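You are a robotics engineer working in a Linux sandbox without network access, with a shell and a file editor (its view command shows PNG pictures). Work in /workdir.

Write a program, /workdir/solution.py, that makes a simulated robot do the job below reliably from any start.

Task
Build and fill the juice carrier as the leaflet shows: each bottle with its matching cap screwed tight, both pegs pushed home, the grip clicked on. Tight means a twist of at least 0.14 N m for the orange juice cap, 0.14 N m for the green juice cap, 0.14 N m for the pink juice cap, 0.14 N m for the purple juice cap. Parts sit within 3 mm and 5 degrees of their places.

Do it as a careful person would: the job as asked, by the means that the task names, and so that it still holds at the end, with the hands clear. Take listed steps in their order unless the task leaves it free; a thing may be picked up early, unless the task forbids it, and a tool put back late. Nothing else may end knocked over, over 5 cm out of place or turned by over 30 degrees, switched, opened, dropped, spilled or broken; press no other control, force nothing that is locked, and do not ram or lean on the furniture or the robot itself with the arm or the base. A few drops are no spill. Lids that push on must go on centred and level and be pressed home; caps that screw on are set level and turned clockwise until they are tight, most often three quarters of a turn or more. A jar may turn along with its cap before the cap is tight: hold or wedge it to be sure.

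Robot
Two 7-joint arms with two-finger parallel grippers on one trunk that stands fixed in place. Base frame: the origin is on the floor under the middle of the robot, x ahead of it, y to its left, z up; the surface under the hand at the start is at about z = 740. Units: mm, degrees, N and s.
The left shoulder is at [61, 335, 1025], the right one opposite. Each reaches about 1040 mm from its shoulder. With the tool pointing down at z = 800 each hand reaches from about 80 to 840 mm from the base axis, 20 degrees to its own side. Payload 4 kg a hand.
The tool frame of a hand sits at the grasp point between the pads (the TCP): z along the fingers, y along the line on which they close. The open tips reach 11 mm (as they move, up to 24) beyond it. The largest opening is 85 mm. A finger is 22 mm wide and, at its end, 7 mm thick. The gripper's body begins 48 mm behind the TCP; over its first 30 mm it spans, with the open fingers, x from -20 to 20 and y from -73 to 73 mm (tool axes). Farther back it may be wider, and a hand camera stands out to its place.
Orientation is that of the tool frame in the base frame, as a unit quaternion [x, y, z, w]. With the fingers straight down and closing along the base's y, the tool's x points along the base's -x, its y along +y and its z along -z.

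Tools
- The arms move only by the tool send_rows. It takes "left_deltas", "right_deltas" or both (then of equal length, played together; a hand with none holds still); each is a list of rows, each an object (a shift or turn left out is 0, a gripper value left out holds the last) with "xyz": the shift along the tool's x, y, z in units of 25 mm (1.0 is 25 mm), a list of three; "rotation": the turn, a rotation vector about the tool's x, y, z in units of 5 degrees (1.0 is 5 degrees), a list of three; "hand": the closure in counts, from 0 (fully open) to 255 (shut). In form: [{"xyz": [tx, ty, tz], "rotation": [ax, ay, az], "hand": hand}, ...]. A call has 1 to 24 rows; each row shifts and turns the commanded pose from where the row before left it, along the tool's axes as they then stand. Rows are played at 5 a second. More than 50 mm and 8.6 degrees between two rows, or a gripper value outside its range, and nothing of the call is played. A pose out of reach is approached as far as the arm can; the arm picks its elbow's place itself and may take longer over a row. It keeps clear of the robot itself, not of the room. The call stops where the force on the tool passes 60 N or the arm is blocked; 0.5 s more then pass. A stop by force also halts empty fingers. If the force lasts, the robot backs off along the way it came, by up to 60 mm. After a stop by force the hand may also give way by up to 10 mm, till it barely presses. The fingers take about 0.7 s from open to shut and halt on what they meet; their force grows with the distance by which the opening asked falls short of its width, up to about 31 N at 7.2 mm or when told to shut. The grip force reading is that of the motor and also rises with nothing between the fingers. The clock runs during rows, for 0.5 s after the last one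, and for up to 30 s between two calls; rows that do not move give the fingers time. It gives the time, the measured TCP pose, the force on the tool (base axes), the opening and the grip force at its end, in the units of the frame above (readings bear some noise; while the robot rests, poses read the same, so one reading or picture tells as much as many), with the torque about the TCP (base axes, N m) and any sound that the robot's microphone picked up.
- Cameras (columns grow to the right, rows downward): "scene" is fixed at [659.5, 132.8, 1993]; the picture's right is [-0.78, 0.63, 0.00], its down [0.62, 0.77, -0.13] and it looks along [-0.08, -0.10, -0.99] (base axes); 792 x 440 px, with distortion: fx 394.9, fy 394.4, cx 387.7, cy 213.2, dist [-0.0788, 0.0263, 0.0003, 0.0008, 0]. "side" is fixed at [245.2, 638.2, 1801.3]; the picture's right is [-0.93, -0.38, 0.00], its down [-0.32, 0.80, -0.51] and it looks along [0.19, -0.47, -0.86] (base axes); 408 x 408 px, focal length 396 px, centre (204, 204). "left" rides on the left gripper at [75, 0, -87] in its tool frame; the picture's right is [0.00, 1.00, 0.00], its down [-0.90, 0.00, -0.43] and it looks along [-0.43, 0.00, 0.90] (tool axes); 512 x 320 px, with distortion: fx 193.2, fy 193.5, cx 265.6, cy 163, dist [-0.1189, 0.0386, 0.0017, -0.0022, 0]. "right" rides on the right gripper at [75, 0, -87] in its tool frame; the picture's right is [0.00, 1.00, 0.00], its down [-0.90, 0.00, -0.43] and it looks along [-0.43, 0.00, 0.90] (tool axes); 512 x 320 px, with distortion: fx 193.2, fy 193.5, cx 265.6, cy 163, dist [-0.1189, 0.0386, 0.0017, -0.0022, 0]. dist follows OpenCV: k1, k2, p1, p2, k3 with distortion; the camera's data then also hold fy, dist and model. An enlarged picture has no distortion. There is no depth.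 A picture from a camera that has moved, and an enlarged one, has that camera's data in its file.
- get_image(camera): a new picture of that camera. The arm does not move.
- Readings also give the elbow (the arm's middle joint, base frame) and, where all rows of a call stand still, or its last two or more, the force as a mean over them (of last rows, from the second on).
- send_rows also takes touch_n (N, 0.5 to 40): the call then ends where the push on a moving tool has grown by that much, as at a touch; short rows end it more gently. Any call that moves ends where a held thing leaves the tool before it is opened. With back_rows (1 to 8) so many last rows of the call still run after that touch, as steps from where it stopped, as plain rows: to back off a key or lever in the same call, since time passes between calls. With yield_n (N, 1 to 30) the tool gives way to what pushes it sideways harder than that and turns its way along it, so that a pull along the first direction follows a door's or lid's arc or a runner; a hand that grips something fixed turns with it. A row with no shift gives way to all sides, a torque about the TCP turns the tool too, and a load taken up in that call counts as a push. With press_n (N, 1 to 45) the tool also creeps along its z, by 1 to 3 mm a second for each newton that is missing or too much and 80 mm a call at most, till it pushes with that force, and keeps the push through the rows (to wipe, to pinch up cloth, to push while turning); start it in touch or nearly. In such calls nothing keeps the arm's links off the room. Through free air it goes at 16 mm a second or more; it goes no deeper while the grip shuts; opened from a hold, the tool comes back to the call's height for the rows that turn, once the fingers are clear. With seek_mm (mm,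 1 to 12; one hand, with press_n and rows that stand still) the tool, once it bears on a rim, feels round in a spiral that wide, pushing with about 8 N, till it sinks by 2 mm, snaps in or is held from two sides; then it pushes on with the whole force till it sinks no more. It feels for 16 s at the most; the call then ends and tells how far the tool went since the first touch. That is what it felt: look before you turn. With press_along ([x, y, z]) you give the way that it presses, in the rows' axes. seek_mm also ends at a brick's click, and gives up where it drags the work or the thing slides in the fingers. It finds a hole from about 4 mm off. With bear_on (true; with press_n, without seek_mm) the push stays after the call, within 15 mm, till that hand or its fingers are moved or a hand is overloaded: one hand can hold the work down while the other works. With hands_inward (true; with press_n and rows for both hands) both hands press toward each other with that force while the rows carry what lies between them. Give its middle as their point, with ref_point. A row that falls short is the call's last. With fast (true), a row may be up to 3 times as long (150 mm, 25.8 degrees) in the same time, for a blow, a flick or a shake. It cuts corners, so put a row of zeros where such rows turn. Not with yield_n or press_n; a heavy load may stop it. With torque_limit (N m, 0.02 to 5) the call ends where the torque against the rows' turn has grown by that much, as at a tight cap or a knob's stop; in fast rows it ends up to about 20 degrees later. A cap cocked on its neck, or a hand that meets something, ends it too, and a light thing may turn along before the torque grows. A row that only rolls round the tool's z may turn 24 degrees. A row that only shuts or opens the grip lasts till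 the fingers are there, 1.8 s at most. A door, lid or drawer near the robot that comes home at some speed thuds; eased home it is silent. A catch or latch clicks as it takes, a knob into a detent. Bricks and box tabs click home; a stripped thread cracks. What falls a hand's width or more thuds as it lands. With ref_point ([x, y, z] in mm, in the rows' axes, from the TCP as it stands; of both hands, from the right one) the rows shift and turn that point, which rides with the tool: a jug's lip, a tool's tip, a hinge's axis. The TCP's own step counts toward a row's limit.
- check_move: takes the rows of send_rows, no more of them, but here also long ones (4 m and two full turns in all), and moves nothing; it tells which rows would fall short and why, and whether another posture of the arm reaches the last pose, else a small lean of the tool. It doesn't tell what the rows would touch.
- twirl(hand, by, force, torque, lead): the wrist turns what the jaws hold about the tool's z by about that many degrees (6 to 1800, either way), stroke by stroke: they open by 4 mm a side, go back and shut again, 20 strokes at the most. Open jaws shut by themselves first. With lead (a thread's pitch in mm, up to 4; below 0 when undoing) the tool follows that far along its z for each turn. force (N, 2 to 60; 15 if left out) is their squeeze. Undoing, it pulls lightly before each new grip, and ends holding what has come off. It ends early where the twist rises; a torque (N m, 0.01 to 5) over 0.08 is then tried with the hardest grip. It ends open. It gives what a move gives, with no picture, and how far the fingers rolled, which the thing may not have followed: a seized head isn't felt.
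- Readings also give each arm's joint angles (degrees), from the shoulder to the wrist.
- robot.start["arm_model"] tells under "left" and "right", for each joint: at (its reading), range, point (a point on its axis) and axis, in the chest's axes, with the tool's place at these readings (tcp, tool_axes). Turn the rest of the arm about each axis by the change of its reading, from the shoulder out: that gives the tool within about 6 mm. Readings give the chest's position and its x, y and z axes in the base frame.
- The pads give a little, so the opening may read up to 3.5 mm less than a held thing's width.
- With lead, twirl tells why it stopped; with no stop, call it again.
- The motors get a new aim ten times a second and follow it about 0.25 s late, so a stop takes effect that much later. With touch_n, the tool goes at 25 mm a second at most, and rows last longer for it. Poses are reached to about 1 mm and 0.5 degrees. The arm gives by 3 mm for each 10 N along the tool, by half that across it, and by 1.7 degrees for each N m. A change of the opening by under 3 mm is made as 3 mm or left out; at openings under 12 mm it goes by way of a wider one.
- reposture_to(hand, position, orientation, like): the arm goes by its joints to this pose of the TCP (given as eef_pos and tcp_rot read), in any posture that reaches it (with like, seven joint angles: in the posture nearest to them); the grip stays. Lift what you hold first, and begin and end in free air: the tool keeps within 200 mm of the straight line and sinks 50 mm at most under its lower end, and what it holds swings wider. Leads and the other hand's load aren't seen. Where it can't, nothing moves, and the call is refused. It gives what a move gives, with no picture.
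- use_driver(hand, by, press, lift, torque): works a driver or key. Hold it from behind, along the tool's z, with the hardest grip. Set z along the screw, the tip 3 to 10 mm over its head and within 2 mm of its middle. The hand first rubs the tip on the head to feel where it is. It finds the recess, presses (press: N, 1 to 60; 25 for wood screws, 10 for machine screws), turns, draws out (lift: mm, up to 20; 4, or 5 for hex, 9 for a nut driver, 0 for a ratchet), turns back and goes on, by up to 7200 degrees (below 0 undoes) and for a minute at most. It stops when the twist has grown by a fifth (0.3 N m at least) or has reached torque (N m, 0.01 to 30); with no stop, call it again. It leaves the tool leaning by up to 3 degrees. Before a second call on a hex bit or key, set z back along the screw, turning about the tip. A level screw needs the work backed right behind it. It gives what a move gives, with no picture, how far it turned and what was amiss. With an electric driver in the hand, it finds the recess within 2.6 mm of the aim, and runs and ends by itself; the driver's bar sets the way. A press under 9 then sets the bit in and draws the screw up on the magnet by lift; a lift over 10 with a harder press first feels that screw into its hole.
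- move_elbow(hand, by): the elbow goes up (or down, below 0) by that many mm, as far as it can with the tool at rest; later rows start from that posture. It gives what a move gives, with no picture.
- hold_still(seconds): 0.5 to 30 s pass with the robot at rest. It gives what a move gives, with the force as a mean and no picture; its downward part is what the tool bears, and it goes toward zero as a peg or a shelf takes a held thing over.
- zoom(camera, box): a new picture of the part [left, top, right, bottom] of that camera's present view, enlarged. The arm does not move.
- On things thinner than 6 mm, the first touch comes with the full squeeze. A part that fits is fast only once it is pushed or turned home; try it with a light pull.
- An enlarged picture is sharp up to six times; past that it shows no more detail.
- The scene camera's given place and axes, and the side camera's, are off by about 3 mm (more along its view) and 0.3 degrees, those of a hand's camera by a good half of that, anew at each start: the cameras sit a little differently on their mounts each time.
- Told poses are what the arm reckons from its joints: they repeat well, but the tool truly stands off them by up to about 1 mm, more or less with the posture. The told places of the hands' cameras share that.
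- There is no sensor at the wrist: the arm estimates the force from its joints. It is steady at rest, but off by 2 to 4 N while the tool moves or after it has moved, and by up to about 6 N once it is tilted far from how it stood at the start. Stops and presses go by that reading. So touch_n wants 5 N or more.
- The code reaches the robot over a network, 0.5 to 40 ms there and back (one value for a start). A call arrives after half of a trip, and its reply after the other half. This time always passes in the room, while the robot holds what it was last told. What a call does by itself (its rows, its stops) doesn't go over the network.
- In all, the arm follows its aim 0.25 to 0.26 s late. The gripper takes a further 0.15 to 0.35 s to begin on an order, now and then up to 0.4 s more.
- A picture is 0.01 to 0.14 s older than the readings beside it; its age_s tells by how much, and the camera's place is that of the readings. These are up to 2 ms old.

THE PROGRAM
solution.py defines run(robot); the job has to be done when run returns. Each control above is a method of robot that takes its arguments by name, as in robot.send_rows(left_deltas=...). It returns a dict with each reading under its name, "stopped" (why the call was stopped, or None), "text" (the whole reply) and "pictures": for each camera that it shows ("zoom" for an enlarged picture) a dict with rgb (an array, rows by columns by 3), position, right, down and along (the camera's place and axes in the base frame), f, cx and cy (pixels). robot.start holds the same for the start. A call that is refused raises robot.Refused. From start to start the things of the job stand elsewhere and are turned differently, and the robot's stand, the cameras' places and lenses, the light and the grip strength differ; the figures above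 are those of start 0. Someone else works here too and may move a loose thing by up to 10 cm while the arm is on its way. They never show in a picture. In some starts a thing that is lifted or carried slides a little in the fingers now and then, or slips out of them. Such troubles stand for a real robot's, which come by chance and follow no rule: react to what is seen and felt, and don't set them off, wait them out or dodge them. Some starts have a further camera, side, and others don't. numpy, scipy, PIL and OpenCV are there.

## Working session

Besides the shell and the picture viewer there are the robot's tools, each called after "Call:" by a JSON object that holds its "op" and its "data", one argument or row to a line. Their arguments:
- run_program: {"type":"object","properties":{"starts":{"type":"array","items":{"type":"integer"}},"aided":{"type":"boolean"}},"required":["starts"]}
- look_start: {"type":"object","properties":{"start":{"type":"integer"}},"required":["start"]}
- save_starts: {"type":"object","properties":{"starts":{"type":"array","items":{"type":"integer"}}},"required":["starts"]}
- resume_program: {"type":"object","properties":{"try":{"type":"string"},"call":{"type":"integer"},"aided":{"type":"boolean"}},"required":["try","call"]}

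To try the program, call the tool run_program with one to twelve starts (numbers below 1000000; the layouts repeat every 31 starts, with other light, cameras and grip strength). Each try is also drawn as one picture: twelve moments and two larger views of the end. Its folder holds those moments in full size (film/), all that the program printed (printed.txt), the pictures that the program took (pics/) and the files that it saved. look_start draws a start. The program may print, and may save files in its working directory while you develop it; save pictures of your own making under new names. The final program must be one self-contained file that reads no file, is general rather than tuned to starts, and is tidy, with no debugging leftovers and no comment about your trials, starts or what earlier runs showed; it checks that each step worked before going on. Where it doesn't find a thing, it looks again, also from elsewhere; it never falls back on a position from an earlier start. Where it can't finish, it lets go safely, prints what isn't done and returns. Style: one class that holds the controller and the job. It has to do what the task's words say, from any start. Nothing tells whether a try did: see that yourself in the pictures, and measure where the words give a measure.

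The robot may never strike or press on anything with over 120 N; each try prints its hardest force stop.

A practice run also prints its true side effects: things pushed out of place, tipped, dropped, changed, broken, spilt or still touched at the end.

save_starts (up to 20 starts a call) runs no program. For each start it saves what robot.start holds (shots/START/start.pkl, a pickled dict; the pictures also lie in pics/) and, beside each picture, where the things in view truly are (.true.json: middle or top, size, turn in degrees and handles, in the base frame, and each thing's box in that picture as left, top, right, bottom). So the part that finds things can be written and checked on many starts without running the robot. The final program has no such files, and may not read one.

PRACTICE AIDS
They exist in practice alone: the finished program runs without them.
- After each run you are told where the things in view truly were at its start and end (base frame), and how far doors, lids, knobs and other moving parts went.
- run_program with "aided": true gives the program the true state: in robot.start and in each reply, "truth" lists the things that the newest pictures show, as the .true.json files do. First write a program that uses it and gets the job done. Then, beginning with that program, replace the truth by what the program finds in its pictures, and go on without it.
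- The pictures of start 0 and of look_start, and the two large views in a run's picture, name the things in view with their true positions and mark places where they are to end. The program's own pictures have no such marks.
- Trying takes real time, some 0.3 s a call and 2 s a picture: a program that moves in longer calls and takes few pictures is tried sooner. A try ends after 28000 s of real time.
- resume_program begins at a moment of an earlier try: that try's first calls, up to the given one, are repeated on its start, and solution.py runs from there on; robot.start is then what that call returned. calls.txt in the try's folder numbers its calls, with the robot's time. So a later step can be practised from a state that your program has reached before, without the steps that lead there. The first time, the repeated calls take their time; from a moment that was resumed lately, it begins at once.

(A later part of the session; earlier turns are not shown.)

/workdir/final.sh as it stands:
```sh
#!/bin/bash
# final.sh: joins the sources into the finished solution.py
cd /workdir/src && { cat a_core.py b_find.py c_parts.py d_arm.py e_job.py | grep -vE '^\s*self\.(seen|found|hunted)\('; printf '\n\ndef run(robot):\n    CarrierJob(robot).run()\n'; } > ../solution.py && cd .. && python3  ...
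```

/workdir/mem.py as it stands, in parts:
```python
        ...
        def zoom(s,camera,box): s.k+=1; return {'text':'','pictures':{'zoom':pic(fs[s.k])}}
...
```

Call:
{"op": "run_program", "data": {
  "starts": [63779,64927,66075,67223,68371,69519,70667,71815,72963,74111,75259,76407],
  "aided": false
}}

```text
start 63779: the program ran to its end; ended at 1832 s after 848 calls; force stops 0; side effects: none; picture: runs/051_start63779/film.png
truly, at the start (base frame, mm): carrier base middle [534.0, 6.0, 779.0], turned 103.0 degrees; plain slat middle [614.0, 188.0, 767.0], turned -90.0 degrees; green slat middle [579.0, 188.0, 767.0], turned -90.0 degrees; plain slat middle [684.0, 188.0, 767.0], turned -90.0 degrees; green slat middle [649.0, 188.0, 767.0], turned -90.0 degrees; cross divider middle [719.0, 187.0, 782.0], turned -90.0 degrees; handle board middle [759.0, 187.0, 844.0], turned -90.0 degrees; locking peg middle [771.0, 295.0, 748.0], turned -125.0 degrees; locking peg middle [472.0, 145.0, 748.0], turned 134.0 degrees; mango juice bottle middle [760.0, -433.0, 799.0], turned 98.0 degrees; lime juice bottle middle [522.0, -137.0, 799.0], turned -19.0 degrees; guava juice bottle middle [619.0, -512.0, 799.0], turned 55.0 degrees; grape juice bottle middle [641.0, -142.0, 799.0], turned -167.0 degrees; orange juice cap middle [414.0, -309.0, 747.0], turned -173.0 degrees; green juice cap middle [656.0, -279.0, 747.0], turned 76.0 degrees; pink juice cap middle [576.0, -261.0, 747.0], turned 146.0 degrees
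truly, at the end (base frame, mm): carrier base middle [449.0, 7.0, 779.0], turned 90.0 degrees; plain slat middle [386.0, 7.0, 767.0], turned -90.0 degrees; green slat middle [386.0, 7.0, 797.0], turned -90.0 degrees; plain slat middle [511.0, 7.0, 767.0], turned -90.0 degrees; green slat middle [511.0, 7.0, 797.0], turned -90.0 degrees; cross divider middle [449.0, 7.0, 782.0], turned 0.0 degrees; handle board middle [448.0, 7.0, 844.0], turned -90.0 degrees; locking peg middle [448.0, 77.0, 800.0], turned 90.0 degrees; locking peg middle [449.0, -63.0, 799.0], turned -90.0 degrees; mango juice bottle middle [483.0, -24.0, 811.0], turned 178.0 degrees; lime juice bottle middle [482.0, 40.0, 811.0], turned -1.0 degrees; guava juice bottle middle [415.0, 39.0, 811.0], turned 89.0 degrees; grape juice bottle middle [415.0, -24.0, 811.0], turned -92.0 degrees; orange juice cap middle [483.0, -24.0, 865.0], turned 156.0 degrees; green juice cap middle [482.0, 40.0, 865.0], turned 13.0 degrees; pink juice cap middle [415.0, 39.0, 865.0], turned 114.0 degrees
plain slat 2: the plain slat 2 slipped out of the fingers
plain slat 2: the plain slat 2 is not where it was
plain slat 2: the fingers met something beside the plain slat 2
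peg 1: the peg 1 slipped out of the fingers
The carrier is built and filled.

start 64927: the program ran to its end; ended at 1569 s after 769 calls; force stops 0; side effects: none; picture: runs/051_start64927/film.png
truly, at the start (base frame, mm): carrier base middle [602.0, -43.0, 779.0], turned 94.0 degrees; plain slat middle [574.0, 195.0, 767.0], turned -98.0 degrees; green slat middle [539.0, 200.0, 767.0], turned -98.0 degrees; plain slat middle [643.0, 185.0, 767.0], turned -98.0 degrees; green slat middle [608.0, 190.0, 767.0], turned -98.0 degrees; cross divider middle [677.0, 180.0, 782.0], turned -98.0 degrees; handle board middle [717.0, 174.0, 844.0], turned -98.0 degrees; locking peg middle [513.0, 426.0, 748.0], turned -175.0 degrees; locking peg middle [797.0, 355.0, 748.0], turned 61.0 degrees; mango juice bottle middle [728.0, -170.0, 799.0], turned 66.0 degrees; lime juice bottle middle [632.0, -311.0, 799.0], turned 59.0 degrees; guava juice bottle middle [614.0, -207.0, 799.0], turned -61.0 degrees; grape juice bottle middle [430.0, -14.0, 799.0], turned 31.0 degrees; orange juice cap middle [699.0, -468.0, 747.0], turned 163.0 degrees; green juice cap middle [842.0, -491.0, 747.0], turned -66.0 degrees; pink juice cap middle [532.0, -170.0, 747.0], turned -170.0 degrees
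truly, at the end (base frame, mm): carrier base middle [450.0, 18.0, 779.0], turned 78.0 degrees; plain slat middle [388.0, 31.0, 767.0], turned -102.0 degrees; green slat middle [389.0, 31.0, 797.0], turned -102.0 degrees; plain slat middle [511.0, 5.0, 767.0], turned -102.0 degrees; green slat middle [511.0, 5.0, 797.0], turned -102.0 degrees; cross divider middle [450.0, 18.0, 782.0], turned -12.0 degrees; handle board middle [450.0, 18.0, 844.0], turned -102.0 degrees; locking peg middle [465.0, 87.0, 800.0], turned 78.0 degrees; locking peg middle [435.0, -50.0, 800.0], turned -103.0 degrees; mango juice bottle middle [476.0, -20.0, 811.0], turned 76.0 degrees; lime juice bottle middle [488.0, 43.0, 811.0], turned 77.0 degrees; guava juice bottle middle [423.0, 56.0, 811.0], turned -12.0 degrees; grape juice bottle middle [411.0, -5.0, 811.0], turned 78.0 degrees; orange juice cap middle [476.0, -20.0, 865.0], turned 59.0 degrees; green juice cap middle [488.0, 43.0, 865.0], turned -140.0 degrees; pink juice cap middle [423.0, 56.0, 865.0], turned 118.0 degrees
The carrier is built and filled.

start 66075: the program ran to its end; ended at 1474 s after 716 calls; force stops 0; side effects: none; picture: runs/051_start66075/film.png
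truly, at the start (base frame, mm): carrier base middle [497.0, 28.0, 779.0], turned -27.0 degrees; plain slat middle [578.0, 271.0, 767.0], turned -71.0 degrees; green slat middle [545.0, 260.0, 767.0], turned -71.0 degrees; plain slat middle [644.0, 293.0, 767.0], turned -71.0 degrees; green slat middle [611.0, 282.0, 767.0], turned -71.0 degrees; cross divider middle [678.0, 305.0, 782.0], turned -71.0 degrees; handle board middle [715.0, 318.0, 844.0], turned -71.0 degrees; locking peg middle [818.0, 261.0, 748.0], turned -80.0 degrees; locking peg middle [438.0, 209.0, 748.0], turned 86.0 degrees; mango juice bottle middle [530.0, -147.0, 799.0], turned 150.0 degrees; lime juice bottle middle [701.0, -65.0, 799.0], turned -17.0 degrees; guava juice bottle middle [724.0, 116.0, 799.0], turned -107.0 degrees; grape juice bottle middle [548.0, -263.0, 799.0], turned 178.0 degrees; orange juice cap middle [448.0, -351.0, 747.0], turned -117.0 degrees; green juice cap middle [552.0, -349.0, 747.0], turned 32.0 degrees; pink juice cap middle [739.0, -203.0, 747.0], turned 149.0 degrees
truly, at the end (base frame, mm): carrier base middle [449.0, 2.0, 779.0], turned 98.0 degrees; plain slat middle [511.0, 10.0, 767.0], turned -82.0 degrees; green slat middle [511.0, 10.0, 797.0], turned -82.0 degrees; plain slat middle [386.0, -7.0, 767.0], turned -82.0 degrees; green slat middle [386.0, -7.0, 797.0], turned -82.0 degrees; cross divider middle [449.0, 1.0, 782.0], turned 8.0 degrees; handle board middle [448.0, 2.0, 844.0], turned -82.0 degrees; locking peg middle [439.0, 71.0, 800.0], turned 98.0 degrees; locking peg middle [458.0, -68.0, 800.0], turned -83.0 degrees; mango juice bottle middle [411.0, 28.0, 811.0], turned -173.0 degrees; lime juice bottle middle [421.0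, -34.0, 811.0], turned 7.0 degrees; guava juice bottle middle [487.0, -25.0, 811.0], turned -173.0 degrees; grape juice bottle middle [478.0, 37.0, 811.0], turned -83.0 degrees; orange juice cap middle [411.0, 28.0, 865.0], turned 130.0 degrees; green juice cap middle [421.0, -34.0, 865.0], turned -111.0 degrees; pink juice cap middle [487.0, -25.0, 865.0], turned -143.0 degrees
The carrier is built and filled.

start 67223: the program ran to its end; ended at 1523 s after 703 calls; force stops 0; side effects: none; picture: runs/051_start67223/film.png
truly, at the start (base frame, mm): carrier base middle [573.0, 87.0, 779.0], turned -93.0 degrees; plain slat middle [611.0, 255.0, 767.0], turned -77.0 degrees; green slat middle [577.0, 247.0, 767.0], turned -77.0 degrees; plain slat middle [679.0, 270.0, 767.0], turned -77.0 degrees; green slat middle [645.0, 262.0, 767.0], turned -77.0 degrees; cross divider middle [713.0, 278.0, 782.0], turned -77.0 degrees; handle board middle [752.0, 287.0, 844.0], turned -77.0 degrees; locking peg middle [660.0, 440.0, 748.0], turned -36.0 degrees; locking peg middle [536.0, 377.0, 748.0], turned -179.0 degrees; mango juice bottle middle [369.0, -169.0, 799.0], turned 170.0 degrees; lime juice bottle middle [712.0, -74.0, 799.0], turned 150.0 degrees; guava juice bottle middle [447.0, -103.0, 799.0], turned 163.0 degrees; grape juice bottle middle [639.0, -311.0, 799.0], turned -147.0 degrees; orange juice cap middle [757.0, -200.0, 747.0], turned -86.0 degrees; green juice cap middle [524.0, -240.0, 747.0], turned -47.0 degrees; pink juice cap middle [724.0, -396.0, 747.0], turned -103.0 degrees
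truly, at the end (base frame, mm): carrier base middle [403.0, 42.0, 779.0], turned -85.0 degrees; plain slat middle [340.0, 37.0, 767.0], turned -85.0 degrees; green slat middle [340.0, 37.0, 797.0], turned -85.0 degrees; plain slat middle [465.0, 47.0, 767.0], turned -85.0 degrees; green slat middle [465.0, 47.0, 797.0], turned -85.0 degrees; cross divider middle [403.0, 42.0, 782.0], turned 5.0 degrees; handle board middle [402.0, 42.0, 844.0], turned -85.0 degrees; locking peg middle [397.0, 112.0, 800.0], turned 95.0 degrees; locking peg middle [408.0, -28.0, 800.0], turned -86.0 degrees; mango juice bottle middle [440.0, 14.0, 811.0], turned -176.0 degrees; lime juice bottle middle [433.0, 77.0, 811.0], turned -177.0 degrees; guava juice bottle middle [366.0, 71.0, 811.0], turned -177.0 degrees; grape juice bottle middle [372.0, 7.0, 811.0], turned -87.0 degrees; orange juice cap middle [440.0, 14.0, 865.0], turned -22.0 degrees; green juice cap middle [433.0, 77.0, 865.0], turned -14.0 degrees; pink juice cap middle [366.0, 71.0, 865.0], turned -39.0 degrees
purple cap: the fingers missed the purple cap
The carrier is built and filled.

start 68371: the program ran to its end; ended at 1520 s after 685 calls; force stops 0; side effects: none; picture: runs/051_start68371/film.png
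truly, at the start (base frame, mm): carrier base middle [648.0, 142.0, 779.0], turned -26.0 degrees; plain slat middle [597.0, 334.0, 767.0], turned -77.0 degrees; green slat middle [563.0, 326.0, 767.0], turned -77.0 degrees; plain slat middle [665.0, 350.0, 767.0], turned -77.0 degrees; green slat middle [631.0, 342.0, 767.0], turned -77.0 degrees; cross divider middle [699.0, 358.0, 782.0], turned -77.0 degrees; handle board middle [738.0, 367.0, 844.0], turned -77.0 degrees; locking peg middle [749.0, 503.0, 748.0], turned -150.0 degrees; locking peg middle [631.0, 456.0, 748.0], turned -44.0 degrees; mango juice bottle middle [426.0, 198.0, 799.0], turned 79.0 degrees; lime juice bottle middle [751.0, -364.0, 799.0], turned 164.0 degrees; guava juice bottle middle [716.0, -60.0, 799.0], turned 91.0 degrees; grape juice bottle middle [620.0, -297.0, 799.0], turned -107.0 degrees; orange juice cap middle [535.0, -125.0, 747.0], turned -47.0 degrees; green juice cap middle [769.0, -172.0, 747.0], turned 172.0 degrees; pink juice cap middle [559.0, -192.0, 747.0], turned -70.0 degrees
truly, at the end (base frame, mm): carrier base middle [444.0, 1.0, 779.0], turned 87.0 degrees; plain slat middle [507.0, -3.0, 767.0], turned -93.0 degrees; green slat middle [507.0, -3.0, 797.0], turned -93.0 degrees; plain slat middle [382.0, 4.0, 767.0], turned -93.0 degrees; green slat middle [382.0, 4.0, 797.0], turned -93.0 degrees; cross divider middle [444.0, 0.0, 782.0], turned -3.0 degrees; handle board middle [444.0, 1.0, 844.0], turned -93.0 degrees; locking peg middle [448.0, 71.0, 799.0], turned 87.0 degrees; locking peg middle [440.0, -69.0, 800.0], turned -93.0 degrees; mango juice bottle middle [412.0, 34.0, 811.0], turned 85.0 degrees; lime juice bottle middle [409.0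, -30.0, 811.0], turned -95.0 degrees; guava juice bottle middle [476.0, -32.0, 811.0], turned 85.0 degrees; grape juice bottle middle [480.0, 31.0, 811.0], turned -94.0 degrees; orange juice cap middle [412.0, 34.0, 865.0], turned -113.0 degrees; green juice cap middle [409.0, -30.0, 865.0], turned -163.0 degrees; pink juice cap middle [476.0, -32.0, 865.0], turned 105.0 degrees
The carrier is built and filled.

start 69519: the program ran to its end; ended at 1509 s after 699 calls; force stops 0; side effects: none; picture: runs/051_start69519/film.png
truly, at the start (base frame, mm): carrier base middle [483.0, 37.0, 779.0], turned 136.0 degrees; plain slat middle [590.0, 296.0, 767.0], turned -94.0 degrees; green slat middle [555.0, 298.0, 767.0], turned -94.0 degrees; plain slat middle [660.0, 291.0, 767.0], turned -94.0 degrees; green slat middle [625.0, 294.0, 767.0], turned -94.0 degrees; cross divider middle [694.0, 289.0, 782.0], turned -94.0 degrees; handle board middle [734.0, 287.0, 844.0], turned -94.0 degrees; locking peg middle [724.0, 406.0, 748.0], turned -81.0 degrees; locking peg middle [632.0, 418.0, 748.0], turned -123.0 degrees; mango juice bottle middle [570.0, -135.0, 799.0], turned 106.0 degrees; lime juice bottle middle [693.0, 85.0, 799.0], turned 11.0 degrees; guava juice bottle middle [760.0, -43.0, 799.0], turned 151.0 degrees; grape juice bottle middle [433.0, -262.0, 799.0], turned -12.0 degrees; orange juice cap middle [517.0, -376.0, 747.0], turned -23.0 degrees; green juice cap middle [473.0, -173.0, 747.0], turned -81.0 degrees; pink juice cap middle [527.0, -452.0, 747.0], turned 161.0 degrees
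truly, at the end (base frame, mm): carrier base middle [447.0, 5.0, 779.0], turned -85.0 degrees; plain slat middle [509.0, 10.0, 767.0], turned -85.0 degrees; green slat middle [509.0, 10.0, 797.0], turned -85.0 degrees; plain slat middle [384.0, 0.0, 767.0], turned -85.0 degrees; green slat middle [385.0, -1.0, 797.0], turned -85.0 degrees; cross divider middle [447.0, 5.0, 782.0], turned 5.0 degrees; handle board middle [447.0, 5.0, 844.0], turned -85.0 degrees; locking peg middle [453.0, -65.0, 800.0], turned -85.0 degrees; locking peg middle [440.0, 75.0, 799.0], turned 95.0 degrees; mango juice bottle middle [411.0, 34.0, 811.0], turned -176.0 degrees; lime juice bottle middle [418.0, -30.0, 811.0], turned 5.0 degrees; guava juice bottle middle [483.0, -23.0, 811.0], turned 94.0 degrees; grape juice bottle middle [477.0, 40.0, 811.0], turned 95.0 degrees; orange juice cap middle [411.0, 34.0, 865.0], turned -78.0 degrees; green juice cap middle [418.0, -30.0, 865.0], turned -102.0 degrees; pink juice cap middle [483.0, -23.0, 865.0], turned -106.0 degrees
purple bottle: the purple bottle slipped out of the fingers
The carrier is built and filled.

start 70667: the program ran to its end; ended at 1580 s after 760 calls; force stops 0; side effects: none; picture: runs/051_start70667/film.png
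truly, at the start (base frame, mm): carrier base middle [550.0, 34.0, 779.0], turned -14.0 degrees; plain slat middle [531.0, 320.0, 767.0], turned -95.0 degrees; green slat middle [496.0, 323.0, 767.0], turned -95.0 degrees; plain slat middle [601.0, 315.0, 767.0], turned -95.0 degrees; green slat middle [566.0, 318.0, 767.0], turned -95.0 degrees; cross divider middle [636.0, 312.0, 782.0], turned -95.0 degrees; handle board middle [676.0, 309.0, 844.0], turned -95.0 degrees; locking peg middle [833.0, 428.0, 748.0], turned -27.0 degrees; locking peg middle [705.0, 509.0, 748.0], turned -97.0 degrees; mango juice bottle middle [750.0, -4.0, 799.0], turned 160.0 degrees; lime juice bottle middle [679.0, 174.0, 799.0], turned -5.0 degrees; guava juice bottle middle [520.0, -263.0, 799.0], turned -130.0 degrees; grape juice bottle middle [524.0, -365.0, 799.0], turned 134.0 degrees; orange juice cap middle [590.0, -163.0, 747.0], turned 60.0 degrees; green juice cap middle [615.0, -301.0, 747.0], turned -84.0 degrees; pink juice cap middle [619.0, -378.0, 747.0], turned -50.0 degrees
truly, at the end (base frame, mm): carrier base middle [446.0, 4.0, 779.0], turned 97.0 degrees; plain slat middle [384.0, -3.0, 767.0], turned -83.0 degrees; green slat middle [384.0, -3.0, 797.0], turned -83.0 degrees; plain slat middle [508.0, 11.0, 767.0], turned -83.0 degrees; green slat middle [508.0, 11.0, 797.0], turned -83.0 degrees; cross divider middle [446.0, 4.0, 782.0], turned 7.0 degrees; handle board middle [446.0, 4.0, 844.0], turned -83.0 degrees; locking peg middle [454.0, -66.0, 799.0], turned -84.0 degrees; locking peg middle [438.0, 74.0, 799.0], turned 97.0 degrees; mango juice bottle middle [485.0, -23.0, 811.0], turned -174.0 degrees; lime juice bottle middle [476.0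, 40.0, 811.0], turned 96.0 degrees; guava juice bottle middle [410.0, 32.0, 811.0], turned -84.0 degrees; grape juice bottle middle [416.0, -31.0, 811.0], turned -85.0 degrees; orange juice cap middle [485.0, -23.0, 865.0], turned -84.0 degrees; green juice cap middle [476.0, 40.0, 865.0], turned -108.0 degrees; pink juice cap middle [410.0, 32.0, 865.0], turned -135.0 degrees
placing the base: the base slipped out of the fingers
purple bottle: the purple bottle slipped out of the fingers
green cap: the fingers missed the green cap
The carrier is built and filled.

start 71815: the program ran to its end; ended at 2277 s after 920 calls; force stops 0; side effects: none; picture: runs/051_start71815/film.png
truly, at the start (base frame, mm): carrier base middle [539.0, -54.0, 779.0], turned 177.0 degrees; plain slat middle [625.0, 274.0, 767.0], turned -99.0 degrees; green slat middle [590.0, 280.0, 767.0], turned -99.0 degrees; plain slat middle [694.0, 263.0, 767.0], turned -99.0 degrees; green slat middle [659.0, 268.0, 767.0], turned -99.0 degrees; cross divider middle [728.0, 257.0, 782.0], turned -99.0 degrees; handle board middle [768.0, 251.0, 844.0], turned -99.0 degrees; locking peg middle [670.0, 381.0, 748.0], turned -34.0 degrees; locking peg middle [634.0, 110.0, 748.0], turned -25.0 degrees; mango juice bottle middle [712.0, -306.0, 799.0], turned -67.0 degrees; lime juice bottle middle [651.0, -213.0, 799.0], turned 167.0 degrees; guava juice bottle middle [684.0, -106.0, 799.0], turned -151.0 degrees; grape juice bottle middle [540.0, -194.0, 799.0], turned 97.0 degrees; orange juice cap middle [832.0, -255.0, 747.0], turned -95.0 degrees; green juice cap middle [654.0, -504.0, 747.0], turned 100.0 degrees; pink juice cap middle [640.0, -286.0, 747.0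], turned 167.0 degrees
truly, at the end (base frame, mm): carrier base middle [441.0, 5.0, 779.0], turned -83.0 degrees; plain slat middle [378.0, -2.0, 767.0], turned -83.0 degrees; green slat middle [379.0, -2.0, 797.0], turned -83.0 degrees; plain slat middle [503.0, 13.0, 767.0], turned -83.0 degrees; green slat middle [503.0, 13.0, 797.0], turned -83.0 degrees; cross divider middle [441.0, 5.0, 782.0], turned -173.0 degrees; handle board middle [768.0, 251.0, 844.0], turned -99.0 degrees; locking peg middle [670.0, 381.0, 748.0], turned -34.0 degrees; locking peg middle [634.0, 110.0, 748.0], turned -25.0 degrees; mango juice bottle middle [479.0, -21.0, 811.0], turned 5.0 degrees; lime juice bottle middle [472.0, 43.0, 811.0], turned -173.0 degrees; guava juice bottle middle [404.0, 33.0, 811.0], turned -85.0 degrees; grape juice bottle middle [412.0, -31.0, 811.0], turned -174.0 degrees; orange juice cap middle [479.0, -21.0, 865.0], turned -31.0 degrees; green juice cap middle [472.0, 43.0, 865.0], turned 16.0 degrees; pink juice cap middle [404.0, 33.0, 865.0], turned 143.0 degrees
green cap: the green cap slipped out of the fingers
green cap: the green cap is nowhere to be seen
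green cap: the green cap is nowhere to be seen
green cap: the green cap is nowhere to be seen
green cap: the green cap is nowhere to be seen
green cap: the green cap is nowhere to be seen
green cap: the green cap is nowhere to be seen
green cap: the green cap is nowhere to be seen
green cap: the green cap is nowhere to be seen
green cap: the green cap is nowhere to be seen
green cap: the green cap is nowhere to be seen
green cap: the green cap is nowhere to be seen
Not done: green cap, handle, peg 1, peg 2, pressing the pegs, grip, clicking the grip.

start 72963: the program ran to its end; ended at 1478 s after 691 calls; force stops 0; side effects: none; picture: runs/051_start72963/film.png
truly, at the start (base frame, mm): carrier base middle [508.0, 50.0, 779.0], turned 173.0 degrees; plain slat middle [610.0, 329.0, 767.0], turned -124.0 degrees; green slat middle [581.0, 349.0, 767.0], turned -124.0 degrees; plain slat middle [668.0, 290.0, 767.0], turned -124.0 degrees; green slat middle [639.0, 310.0, 767.0], turned -124.0 degrees; cross divider middle [697.0, 270.0, 782.0], turned -124.0 degrees; handle board middle [730.0, 248.0, 844.0], turned -124.0 degrees; locking peg middle [492.0, 361.0, 748.0], turned -136.0 degrees; locking peg middle [425.0, 247.0, 748.0], turned 78.0 degrees; mango juice bottle middle [680.0, -369.0, 799.0], turned 180.0 degrees; lime juice bottle middle [753.0, -319.0, 799.0], turned -1.0 degrees; guava juice bottle middle [745.0, -69.0, 799.0], turned 156.0 degrees; grape juice bottle middle [715.0, 100.0, 799.0], turned 40.0 degrees; orange juice cap middle [606.0, -357.0, 747.0], turned 99.0 degrees; green juice cap middle [672.0, -299.0, 747.0], turned 104.0 degrees; pink juice cap middle [757.0, -191.0, 747.0], turned 103.0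 degrees
truly, at the end (base frame, mm): carrier base middle [437.0, 5.0, 779.0], turned -88.0 degrees; plain slat middle [499.0, 8.0, 767.0], turned 92.0 degrees; green slat middle [499.0, 8.0, 797.0], turned 92.0 degrees; plain slat middle [374.0, 3.0, 767.0], turned 92.0 degrees; green slat middle [374.0, 3.0, 797.0], turned 92.0 degrees; cross divider middle [437.0, 5.0, 782.0], turned -178.0 degrees; handle board middle [437.0, 5.0, 844.0], turned -88.0 degrees; locking peg middle [434.0, 76.0, 800.0], turned 92.0 degrees; locking peg middle [440.0, -65.0, 800.0], turned -88.0 degrees; mango juice bottle middle [402.0, 36.0, 811.0], turned -89.0 degrees; lime juice bottle middle [405.0, -28.0, 811.0], turned 90.0 degrees; guava juice bottle middle [472.0, -25.0, 811.0], turned -179.0 degrees; grape juice bottle middle [469.0, 39.0, 811.0], turned 1.0 degrees; orange juice cap middle [402.0, 36.0, 865.0], turned 70.0 degrees; green juice cap middle [405.0, -28.0, 865.0], turned 73.0 degrees; pink juice cap middle [472.0, -25.0, 865.0], turned 74.0 degrees
The carrier is built and filled.

start 74111: the program ran to its end; ended at 1471 s after 680 calls; force stops 0; side effects: none; picture: runs/051_start74111/film.png
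truly, at the start (base frame, mm): carrier base middle [516.0, -53.0, 779.0], turned -104.0 degrees; plain slat middle [471.0, 356.0, 767.0], turned -101.0 degrees; green slat middle [437.0, 362.0, 767.0], turned -101.0 degrees; plain slat middle [540.0, 343.0, 767.0], turned -101.0 degrees; green slat middle [505.0, 350.0, 767.0], turned -101.0 degrees; cross divider middle [574.0, 337.0, 782.0], turned -101.0 degrees; handle board middle [614.0, 330.0, 844.0], turned -101.0 degrees; locking peg middle [465.0, 481.0, 748.0], turned 20.0 degrees; locking peg middle [601.0, 518.0, 748.0], turned -28.0 degrees; mango juice bottle middle [585.0, 185.0, 799.0], turned -180.0 degrees; lime juice bottle middle [785.0, -125.0, 799.0], turned 29.0 degrees; guava juice bottle middle [395.0, -260.0, 799.0], turned -173.0 degrees; grape juice bottle middle [682.0, -121.0, 799.0], turned -153.0 degrees; orange juice cap middle [662.0, -240.0, 747.0], turned 23.0 degrees; green juice cap middle [798.0, -235.0, 747.0], turned -65.0 degrees; pink juice cap middle [576.0, -366.0, 747.0], turned 48.0 degrees
truly, at the end (base frame, mm): carrier base middle [444.0, 4.0, 779.0], turned -90.0 degrees; plain slat middle [381.0, 4.0, 767.0], turned -90.0 degrees; green slat middle [381.0, 4.0, 797.0], turned -90.0 degrees; plain slat middle [506.0, 3.0, 767.0], turned -90.0 degrees; green slat middle [506.0, 4.0, 797.0], turned -90.0 degrees; cross divider middle [444.0, 4.0, 782.0], turned 180.0 degrees; handle board middle [444.0, 4.0, 844.0], turned -90.0 degrees; locking peg middle [443.0, -66.0, 799.0], turned -91.0 degrees; locking peg middle [444.0, 74.0, 800.0], turned 90.0 degrees; mango juice bottle middle [477.0, -28.0, 811.0], turned -92.0 degrees; lime juice bottle middle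 [476.0, 37.0, 811.0], turned 88.0 degrees; guava juice bottle middle [409.0, 36.0, 811.0], turned -92.0 degrees; grape juice bottle middle [411.0, -27.0, 811.0], turned -92.0 degrees; orange juice cap middle [477.0, -28.0, 865.0], turned -14.0 degrees; green juice cap middle [476.0, 37.0, 865.0], turned -38.0 degrees; pink juice cap middle [409.0, 36.0, 865.0], turned -45.0 degrees
The carrier is built and filled.

start 75259: the program ran to its end; ended at 1584 s after 757 calls; force stops 0; side effects: none; picture: runs/051_start75259/film.png
truly, at the start (base frame, mm): carrier base middle [619.0, 87.0, 779.0], turned -100.0 degrees; plain slat middle [514.0, 332.0, 767.0], turned -103.0 degrees; green slat middle [479.0, 340.0, 767.0], turned -103.0 degrees; plain slat middle [582.0, 316.0, 767.0], turned -103.0 degrees; green slat middle [548.0, 324.0, 767.0], turned -103.0 degrees; cross divider middle [616.0, 309.0, 782.0], turned -103.0 degrees; handle board middle [655.0, 300.0, 844.0], turned -103.0 degrees; locking peg middle [491.0, 551.0, 748.0], turned 61.0 degrees; locking peg middle [661.0, 475.0, 748.0], turned -71.0 degrees; mango juice bottle middle [748.0, -198.0, 799.0], turned 174.0 degrees; lime juice bottle middle [447.0, -5.0, 799.0], turned -58.0 degrees; guava juice bottle middle [644.0, -265.0, 799.0], turned -17.0 degrees; grape juice bottle middle [759.0, -40.0, 799.0], turned -107.0 degrees; orange juice cap middle [495.0, -221.0, 747.0], turned 68.0 degrees; green juice cap middle [594.0, -50.0, 747.0], turned 12.0 degrees; pink juice cap middle [534.0, -396.0, 747.0], turned -24.0 degrees
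truly, at the end (base frame, mm): carrier base middle [447.0, -5.0, 779.0], turned -82.0 degrees; plain slat middle [385.0, -13.0, 767.0], turned -82.0 degrees; green slat middle [385.0, -13.0, 797.0], turned -82.0 degrees; plain slat middle [509.0, 5.0, 767.0], turned -82.0 degrees; green slat middle [509.0, 5.0, 797.0], turned -82.0 degrees; cross divider middle [447.0, -5.0, 782.0], turned -172.0 degrees; handle board middle [447.0, -5.0, 844.0], turned -82.0 degrees; locking peg middle [436.0, 65.0, 800.0], turned 99.0 degrees; locking peg middle [457.0, -74.0, 800.0], turned -82.0 degrees; mango juice bottle middle [486.0, -30.0, 811.0], turned -82.0 degrees; lime juice bottle middle [476.0, 32.0, 811.0], turned 8.0 degrees; guava juice bottle middle [409.0, 22.0, 811.0], turned 98.0 degrees; grape juice bottle middle [420.0, -41.0, 811.0], turned -82.0 degrees; orange juice cap middle [486.0, -30.0, 865.0], turned 16.0 degrees; green juice cap middle [476.0, 32.0, 865.0], turned -101.0 degrees; pink juice cap middle [409.0, 22.0, 865.0], turned -49.0 degrees
pink bottle: the pink bottle slipped out of the fingers
grip: the fingers missed the grip
The carrier is built and filled.

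start 76407: the program ran to its end; ended at 1468 s after 714 calls; force stops 0; side effects: none; picture: runs/051_start76407/film.png
truly, at the start (base frame, mm): carrier base middle [630.0, -70.0, 779.0], turned 3.0 degrees; plain slat middle [613.0, 182.0, 767.0], turned -87.0 degrees; green slat middle [578.0, 181.0, 767.0], turned -87.0 degrees; plain slat middle [683.0, 185.0, 767.0], turned -87.0 degrees; green slat middle [648.0, 184.0, 767.0], turned -87.0 degrees; cross divider middle [718.0, 187.0, 782.0], turned -87.0 degrees; handle board middle [758.0, 189.0, 844.0], turned -87.0 degrees; locking peg middle [455.0, 244.0, 748.0], turned 108.0 degrees; locking peg middle [926.0, 220.0, 748.0], turned -42.0 degrees; mango juice bottle middle [666.0, 60.0, 799.0], turned -33.0 degrees; lime juice bottle middle [782.0, 54.0, 799.0], turned -167.0 degrees; guava juice bottle middle [555.0, -286.0, 799.0], turned -19.0 degrees; grape juice bottle middle [457.0, -141.0, 799.0], turned -131.0 degrees; orange juice cap middle [608.0, -440.0, 747.0], turned -172.0 degrees; green juice cap middle [455.0, -437.0, 747.0], turned 88.0 degrees; pink juice cap middle [453.0, -249.0, 747.0], turned -156.0 degrees
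truly, at the end (base frame, mm): carrier base middle [438.0, 23.0, 779.0], turned 97.0 degrees; plain slat middle [375.0, 15.0, 767.0], turned -83.0 degrees; green slat middle [375.0, 15.0, 797.0], turned -83.0 degrees; plain slat middle [500.0, 31.0, 767.0], turned -83.0 degrees; green slat middle [500.0, 31.0, 797.0], turned -83.0 degrees; cross divider middle [437.0, 23.0, 782.0], turned 7.0 degrees; handle board middle [437.0, 23.0, 844.0], turned -83.0 degrees; locking peg middle [429.0, 93.0, 800.0], turned 97.0 degrees; locking peg middle [447.0, -46.0, 799.0], turned -83.0 degrees; mango juice bottle middle [476.0, -3.0, 811.0], turned 6.0 degrees; lime juice bottle middle [467.0, 60.0, 811.0], turned 96.0 degrees; guava juice bottle middle [400.0, 51.0, 811.0], turned 6.0 degrees; grape juice bottle middle [410.0, -12.0, 811.0], turned -84.0 degrees; orange juice cap middle [476.0, -3.0, 865.0], turned 166.0 degrees; green juice cap middle [467.0, 60.0, 865.0], turned -177.0 degrees; pink juice cap middle [400.0, 51.0, 865.0], turned 149.0 degrees
The carrier is built and filled.
```

```bash
cd /workdir; R=runs/051_start71815; grep -n twirl $R/calls.txt; n=$(grep -n twirl $R/calls.txt | sed -n 4p | cut -d: -f1); sed -n "$((n-40)),$((n+32))p" $R/calls.txt | awk '{printf "%s %s %s | ", $1,$2,$4} NR%6==0{print ""}'; echo; cat hp.py; ls $R/pics | grep png | awk -F_ '$1>530 && $1<640' | tr '\n' ' '
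```

```text
373:373 726.9 s twirl
410:410 831.6 s twirl
467:467 969.4 s twirl
504:504 1073.8 s twirl
506:506 1126.7 s twirl
524:524 1198.5 s twirl
464 923.5 send_rows | 465 924.5 send_rows | 466 925.8 send_rows | 467 969.4 twirl | 468 971.1 send_rows | 469 973.2 send_rows | 
470 974.3 send_rows | 471 975.9 send_rows | 472 977.2 send_rows | 473 982.5 send_rows | 474 983.5 send_rows | 475 985.6 send_rows | 
476 985.6 zoom | 477 991.2 send_rows | 478 992.9 send_rows | 479 993.8 send_rows | 480 993.9 get_image | 481 993.9 zoom | 
482 993.9 zoom | 483 994.0 zoom | 484 994.0 zoom | 485 994.0 zoom | 486 994.0 zoom | 487 999.8 send_rows | 
488 999.8 zoom | 489 1001.0 send_rows | 490 1003.4 send_rows | 491 1004.7 send_rows | 492 1006.0 send_rows | 493 1012.4 send_rows | 
494 1013.8 send_rows | 495 1019.5 send_rows | 496 1020.4 send_rows | 497 1020.4 zoom | 498 1020.7 zoom | 499 1022.8 send_rows | 
500 1023.7 send_rows | 501 1028.5 send_rows | 502 1029.5 send_rows | 503 1030.8 send_rows | 504 1073.8 twirl | 505 1075.1 send_rows | 
506 1126.7 twirl | 507 1127.4 send_rows | 508 1129.5 send_rows | 509 1135.1 send_rows | 510 1136.8 send_rows | 511 1138.0 send_rows | 
512 1138.9 send_rows | 513 1139.0 zoom | 514 1139.2 zoom | 515 1140.3 send_rows | 516 1140.3 zoom | 517 1140.6 zoom | 
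518 1142.7 send_rows | 519 1143.8 send_rows | 520 1144.7 send_rows | 521 1149.4 send_rows | 522 1150.4 send_rows | 523 1151.7 send_rows | 
524 1198.5 twirl | 525 1199.3 send_rows | 526 1202.0 send_rows | 527 1204.7 send_rows | 528 1209.9 send_rows | 529 1215.2 send_rows | 
530 1217.4 send_rows | 531 1217.4 get_image | 532 1217.4 zoom | 533 1217.5 zoom | 534 1217.5 zoom | 535 1217.5 zoom | 
536 1217.5 zoom | 
"""hp.py run first last [cols]: the hand pictures with those numbers"""
import sys,glob,json,numpy as np,cv2
run,a,b=sys.argv[1],int(sys.argv[2]),int(sys.argv[3]); cols=int(sys.argv[4]) if len(sys.argv)>4 else 4
ims=[]; w=1400//cols; h=w*5//8
for f in sorted(glob.glob(f'runs/{run}/pics/*.json')):
    d=json.load(open(f)); n=int(f.split('/')[-1].split('_')[0])
    if d['position'][2]>1400 or not a<=n<=b: continue
    im=cv2.resize(cv2.imread(f[:-4]+'png'),(w,h),interpolation=cv2.INTER_AREA); cv2.putText(im,str(n),(4,16),0,0.6,(0,255,255),2); ims.append(im)
print(len(ims)); ims=ims[:cols*5]
while len(ims)%cols: ims.append(np.zeros_like(ims[0]))
cv2.imwrite('tmp/hp.png',np.vstack([np.hstack(ims[k:k+cols]) for k in range(0,len(ims),cols)]))
531_zoom.png 532_zoom.png 534_zoom.png 543_zoom.png 544_zoom.png 561_zoom.png 562_zoom.png 564_zoom.png 565_zoom.png 580_scene.png 581_zoom.png 582_zoom.png 583_zoom.png 584_zoom.png 585_zoom.png 588_zoom.png 590_zoom.png 592_zoom.png 594_zoom.png 596_zoom.png 598_zoom.png 602_right.png 604_right.png 608_right.png 610_right.png 612_right.png 615_left.png 617_left.png 620_left.png 622_left.png 624_left.png 626_scene.png 629_zoom.png 631_zoom.png 633_zoom.png 637_right.png 639_right.png 
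```

```bash
cd /workdir && python3 hp.py 051_start71815 515 600 4; ls runs/051_start71815/pics | grep png | awk -F_ '$1>500 && $1<582' | tr '\n' ' '; ls runs/051_start71815/film
```

```text
14
504_zoom.png 505_zoom.png 522_zoom.png 526_scene.png 527_zoom.png 528_zoom.png 529_zoom.png 530_zoom.png 531_zoom.png 532_zoom.png 534_zoom.png 543_zoom.png 544_zoom.png 561_zoom.png 562_zoom.png 564_zoom.png 565_zoom.png 580_scene.png 581_zoom.png 00_0s.png
01_80s.png
02_171s.png
03_363s.png
04_585s.png
05_751s.png
06_1074s.png
07_1405s.png
08_1612s.png
09_1802s.png
10_1999s.png
11_2277s.png
```

View /workdir/tmp/hp.png

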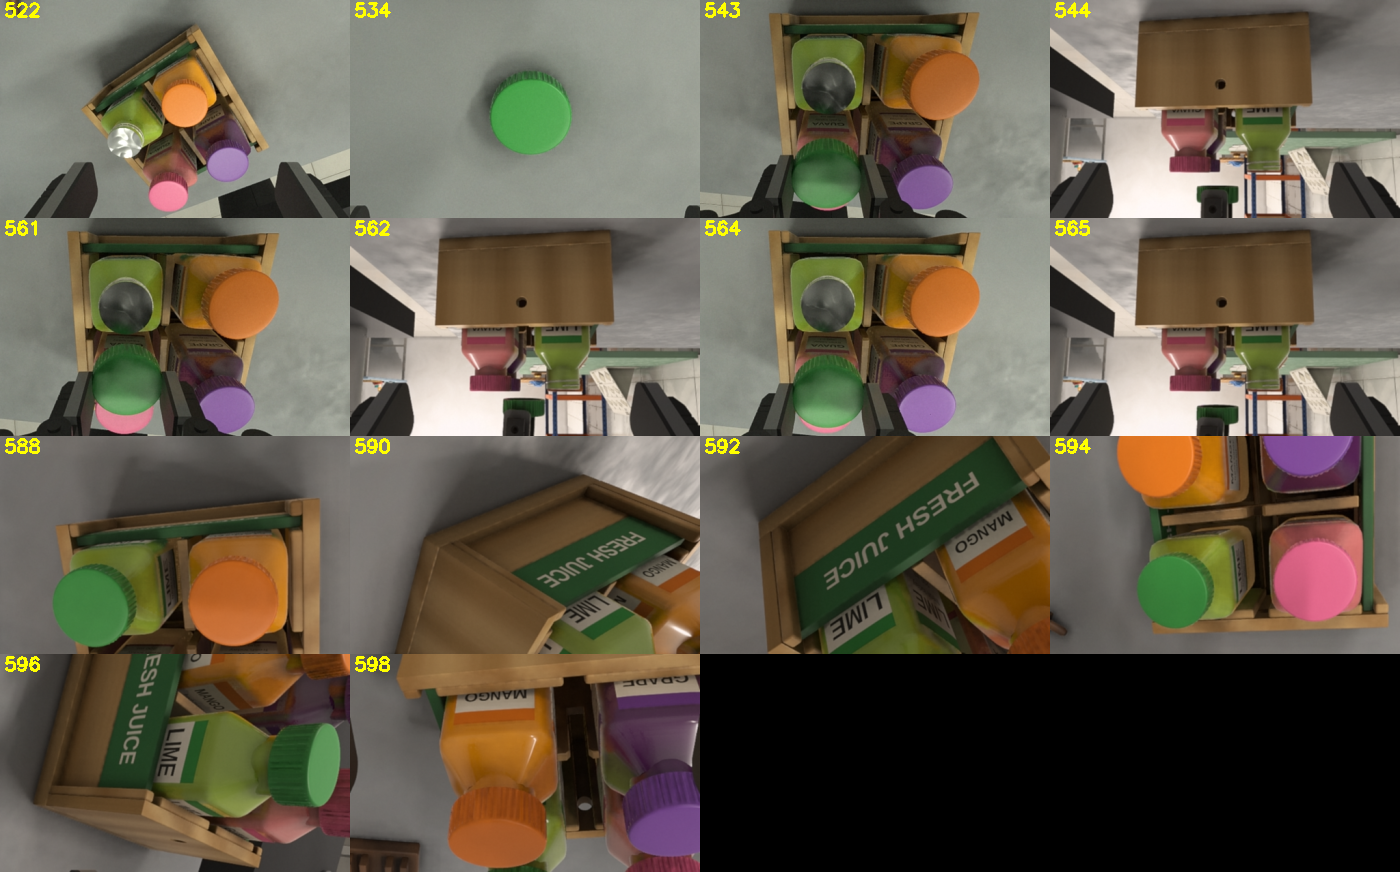

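```bash
cd /workdir && cat > solution.py <<'EOF'
def run(robot):
    print("\n".join(l for l in robot.start["text"].splitlines() if not l.startswith(("chest", "picture")) and "elbow" not in l and "joint a" not in l))
    for camera in ("left", "right"):
        robot.zoom(camera=camera, box=[128, 60, 384, 220])
EOF
```

```text
(no output)
```

Call:
{"op": "resume_program", "data": {
  "try": "051_start71815",
  "call": 504
}}

```text
start 71815: the program ran to its end; ended at 1074 s after 2 calls; force stops 0; side effects: none; picture: runs/052_start71815/film.png
truly, at the start (base frame, mm): carrier base middle [539.0, -54.0, 779.0], turned 177.0 degrees; plain slat middle [625.0, 274.0, 767.0], turned -99.0 degrees; green slat middle [590.0, 280.0, 767.0], turned -99.0 degrees; plain slat middle [694.0, 263.0, 767.0], turned -99.0 degrees; green slat middle [659.0, 268.0, 767.0], turned -99.0 degrees; cross divider middle [728.0, 257.0, 782.0], turned -99.0 degrees; handle board middle [768.0, 251.0, 844.0], turned -99.0 degrees; locking peg middle [670.0, 381.0, 748.0], turned -34.0 degrees; locking peg middle [634.0, 110.0, 748.0], turned -25.0 degrees; mango juice bottle middle [712.0, -306.0, 799.0], turned -67.0 degrees; lime juice bottle middle [651.0, -213.0, 799.0], turned 167.0 degrees; guava juice bottle middle [684.0, -106.0, 799.0], turned -151.0 degrees; grape juice bottle middle [540.0, -194.0, 799.0], turned 97.0 degrees; orange juice cap middle [832.0, -255.0, 747.0], turned -95.0 degrees; green juice cap middle [654.0, -504.0, 747.0], turned 100.0 degrees; pink juice cap middle [640.0, -286.0, 747.0], turned 167.0 degrees
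truly, at the end (base frame, mm): carrier base middle [439.0, 1.0, 779.0], turned -83.0 degrees; plain slat middle [376.0, -6.0, 767.0], turned -83.0 degrees; green slat middle [377.0, -5.0, 797.0], turned -83.0 degrees; plain slat middle [501.0, 9.0, 767.0], turned -83.0 degrees; green slat middle [501.0, 9.0, 797.0], turned -83.0 degrees; cross divider middle [439.0, 1.0, 782.0], turned -173.0 degrees; handle board middle [768.0, 251.0, 844.0], turned -99.0 degrees; locking peg middle [670.0, 381.0, 748.0], turned -34.0 degrees; locking peg middle [634.0, 110.0, 748.0], turned -25.0 degrees; mango juice bottle middle [477.0, -25.0, 811.0], turned 5.0 degrees; lime juice bottle middle [467.0, 37.0, 811.0], turned -179.0 degrees; guava juice bottle middle [402.0, 29.0, 811.0], turned -85.0 degrees; grape juice bottle middle [410.0, -35.0, 811.0], turned -175.0 degrees; orange juice cap middle [477.0, -25.0, 865.0], turned -31.0 degrees; green juice cap middle [467.0, 37.0, 865.0], turned 71.0 degrees; pink juice cap middle [402.0, 29.0, 865.0], turned 142.0 degrees
clock: 1073.8
left_eef_pos: [430.6, 210.7, 881.0]
left_tcp_rot: [0.625, 0.629, -0.327, 0.327]
left_wrist_force: [-0.5, -0.3, -0.3]
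left_mean force: [-0.54, -0.21, -0.24]
left_moment: [-0.01, -0.24, 0.14]
left_finger_gap: 85.1
left_gripper_force: 0.1
right_eef_pos: [462.8, 38.5, 888.9]
right_tcp_rot: [0.961, -0.277, 0.025, -0.008]
right_wrist_force: [0.0, 0.2, -0.1]
right_mean force: [0.05, 0.24, -0.12]
right_moment: [0.25, -0.07, -0.03]
right_finger_gap: 54.4
right_gripper_force: 0.1
fingers rolled: 430.0
strokes: 5
stopped: the twist at the wrist rose to the torque asked for
```

Call:
{"op": "resume_program", "data": {
  "try": "051_start71815",
  "call": 503
}}

```text
start 71815: the program ran to its end; ended at 1031 s after 2 calls; force stops 0; side effects: cr lime cap is still touched; picture: runs/053_start71815/film.png
truly, at the start (base frame, mm): carrier base middle [539.0, -54.0, 779.0], turned 177.0 degrees; plain slat middle [625.0, 274.0, 767.0], turned -99.0 degrees; green slat middle [590.0, 280.0, 767.0], turned -99.0 degrees; plain slat middle [694.0, 263.0, 767.0], turned -99.0 degrees; green slat middle [659.0, 268.0, 767.0], turned -99.0 degrees; cross divider middle [728.0, 257.0, 782.0], turned -99.0 degrees; handle board middle [768.0, 251.0, 844.0], turned -99.0 degrees; locking peg middle [670.0, 381.0, 748.0], turned -34.0 degrees; locking peg middle [634.0, 110.0, 748.0], turned -25.0 degrees; mango juice bottle middle [712.0, -306.0, 799.0], turned -67.0 degrees; lime juice bottle middle [651.0, -213.0, 799.0], turned 167.0 degrees; guava juice bottle middle [684.0, -106.0, 799.0], turned -151.0 degrees; grape juice bottle middle [540.0, -194.0, 799.0], turned 97.0 degrees; orange juice cap middle [832.0, -255.0, 747.0], turned -95.0 degrees; green juice cap middle [654.0, -504.0, 747.0], turned 100.0 degrees; pink juice cap middle [640.0, -286.0, 747.0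], turned 167.0 degrees
truly, at the end (base frame, mm): carrier base middle [439.0, 1.0, 779.0], turned -83.0 degrees; plain slat middle [377.0, -7.0, 767.0], turned -83.0 degrees; green slat middle [377.0, -7.0, 797.0], turned -83.0 degrees; plain slat middle [502.0, 9.0, 767.0], turned -83.0 degrees; green slat middle [502.0, 9.0, 797.0], turned -83.0 degrees; cross divider middle [440.0, 1.0, 782.0], turned -173.0 degrees; handle board middle [768.0, 251.0, 844.0], turned -99.0 degrees; locking peg middle [670.0, 381.0, 748.0], turned -34.0 degrees; locking peg middle [634.0, 110.0, 748.0], turned -25.0 degrees; mango juice bottle middle [478.0, -25.0, 811.0], turned 6.0 degrees; lime juice bottle middle [470.0, 37.0, 811.0], turned -172.0 degrees; guava juice bottle middle [402.0, 28.0, 811.0], turned -84.0 degrees; grape juice bottle middle [411.0, -36.0, 811.0], turned -174.0 degrees; orange juice cap middle [478.0, -25.0, 865.0], turned -31.0 degrees; green juice cap middle [470.0, 37.0, 870.0], turned 169.0 degrees; pink juice cap middle [402.0, 28.0, 865.0], turned 143.0 degrees
clock: 1030.8
left_eef_pos: [430.6, 210.7, 881.1]
left_tcp_rot: [0.625, 0.629, -0.327, 0.327]
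left_wrist_force: [-1.7, 0.7, 0.2]
left_moment: [-0.12, -0.3, 0.28]
left_finger_gap: 85.1
left_gripper_force: 0.0
right_eef_pos: [469.5, 38.1, 889.1]
right_tcp_rot: [0.998, 0.064, 0.025, -0.001]
right_wrist_force: [-0.1, 0.1, 0.0]
right_moment: [-0.14, -0.2, -0.22]
right_finger_gap: 36.8
right_gripper_force: 31.7
right joints allow a turn about the tool's z of: [180.0, -250.0]
stopped in row 4 (right hand): the force on the tool changed by as much as was asked; the commanded pose now lies on the row's line, as far along as the tool got
```

Call:
{"op": "resume_program", "data": {
  "try": "051_start71815",
  "call": 524
}}

```text
start 71815: the program ran to its end; ended at 1199 s after 2 calls; force stops 0; side effects: cr lime cap is still touched; picture: runs/054_start71815/film.png
truly, at the start (base frame, mm): carrier base middle [539.0, -54.0, 779.0], turned 177.0 degrees; plain slat middle [625.0, 274.0, 767.0], turned -99.0 degrees; green slat middle [590.0, 280.0, 767.0], turned -99.0 degrees; plain slat middle [694.0, 263.0, 767.0], turned -99.0 degrees; green slat middle [659.0, 268.0, 767.0], turned -99.0 degrees; cross divider middle [728.0, 257.0, 782.0], turned -99.0 degrees; handle board middle [768.0, 251.0, 844.0], turned -99.0 degrees; locking peg middle [670.0, 381.0, 748.0], turned -34.0 degrees; locking peg middle [634.0, 110.0, 748.0], turned -25.0 degrees; mango juice bottle middle [712.0, -306.0, 799.0], turned -67.0 degrees; lime juice bottle middle [651.0, -213.0, 799.0], turned 167.0 degrees; guava juice bottle middle [684.0, -106.0, 799.0], turned -151.0 degrees; grape juice bottle middle [540.0, -194.0, 799.0], turned 97.0 degrees; orange juice cap middle [832.0, -255.0, 747.0], turned -95.0 degrees; green juice cap middle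 [654.0, -504.0, 747.0], turned 100.0 degrees; pink juice cap middle [640.0, -286.0, 747.0], turned 167.0 degrees
truly, at the end (base frame, mm): carrier base middle [441.0, 5.0, 779.0], turned -83.0 degrees; plain slat middle [378.0, -2.0, 767.0], turned -83.0 degrees; green slat middle [379.0, -2.0, 797.0], turned -83.0 degrees; plain slat middle [503.0, 13.0, 767.0], turned -83.0 degrees; green slat middle [503.0, 13.0, 797.0], turned -83.0 degrees; cross divider middle [441.0, 5.0, 782.0], turned -173.0 degrees; handle board middle [768.0, 251.0, 844.0], turned -99.0 degrees; locking peg middle [670.0, 381.0, 748.0], turned -34.0 degrees; locking peg middle [634.0, 110.0, 748.0], turned -25.0 degrees; mango juice bottle middle [479.0, -21.0, 811.0], turned 5.0 degrees; lime juice bottle middle [472.0, 43.0, 811.0], turned -173.0 degrees; guava juice bottle middle [404.0, 33.0, 811.0], turned -85.0 degrees; grape juice bottle middle [412.0, -31.0, 811.0], turned -174.0 degrees; orange juice cap middle [479.0, -21.0, 865.0], turned -31.0 degrees; green juice cap middle [472.0, 43.0, 865.0], turned 16.0 degrees; pink juice cap middle [404.0, 33.0, 865.0], turned 143.0 degrees
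clock: 1198.5
left_eef_pos: [430.5, 210.7, 882.1]
left_tcp_rot: [0.625, 0.629, -0.327, 0.327]
left_wrist_force: [-1.0, 0.3, 1.2]
left_mean force: [-0.96, 0.34, 1.08]
left_moment: [0.08, -0.21, 0.16]
left_finger_gap: 85.1
left_gripper_force: 0.1
right_eef_pos: [464.2, 36.4, 897.3]
right_tcp_rot: [0.976, -0.216, 0.023, -0.002]
right_wrist_force: [0.4, 0.2, -0.2]
right_mean force: [0.71, -0.24, 0.48]
right_moment: [0.21, 0.11, -0.08]
right_finger_gap: 0.0
right_gripper_force: 25.6
fingers rolled: 430.0
strokes: 4
stopped: the grip shut on nothing
```

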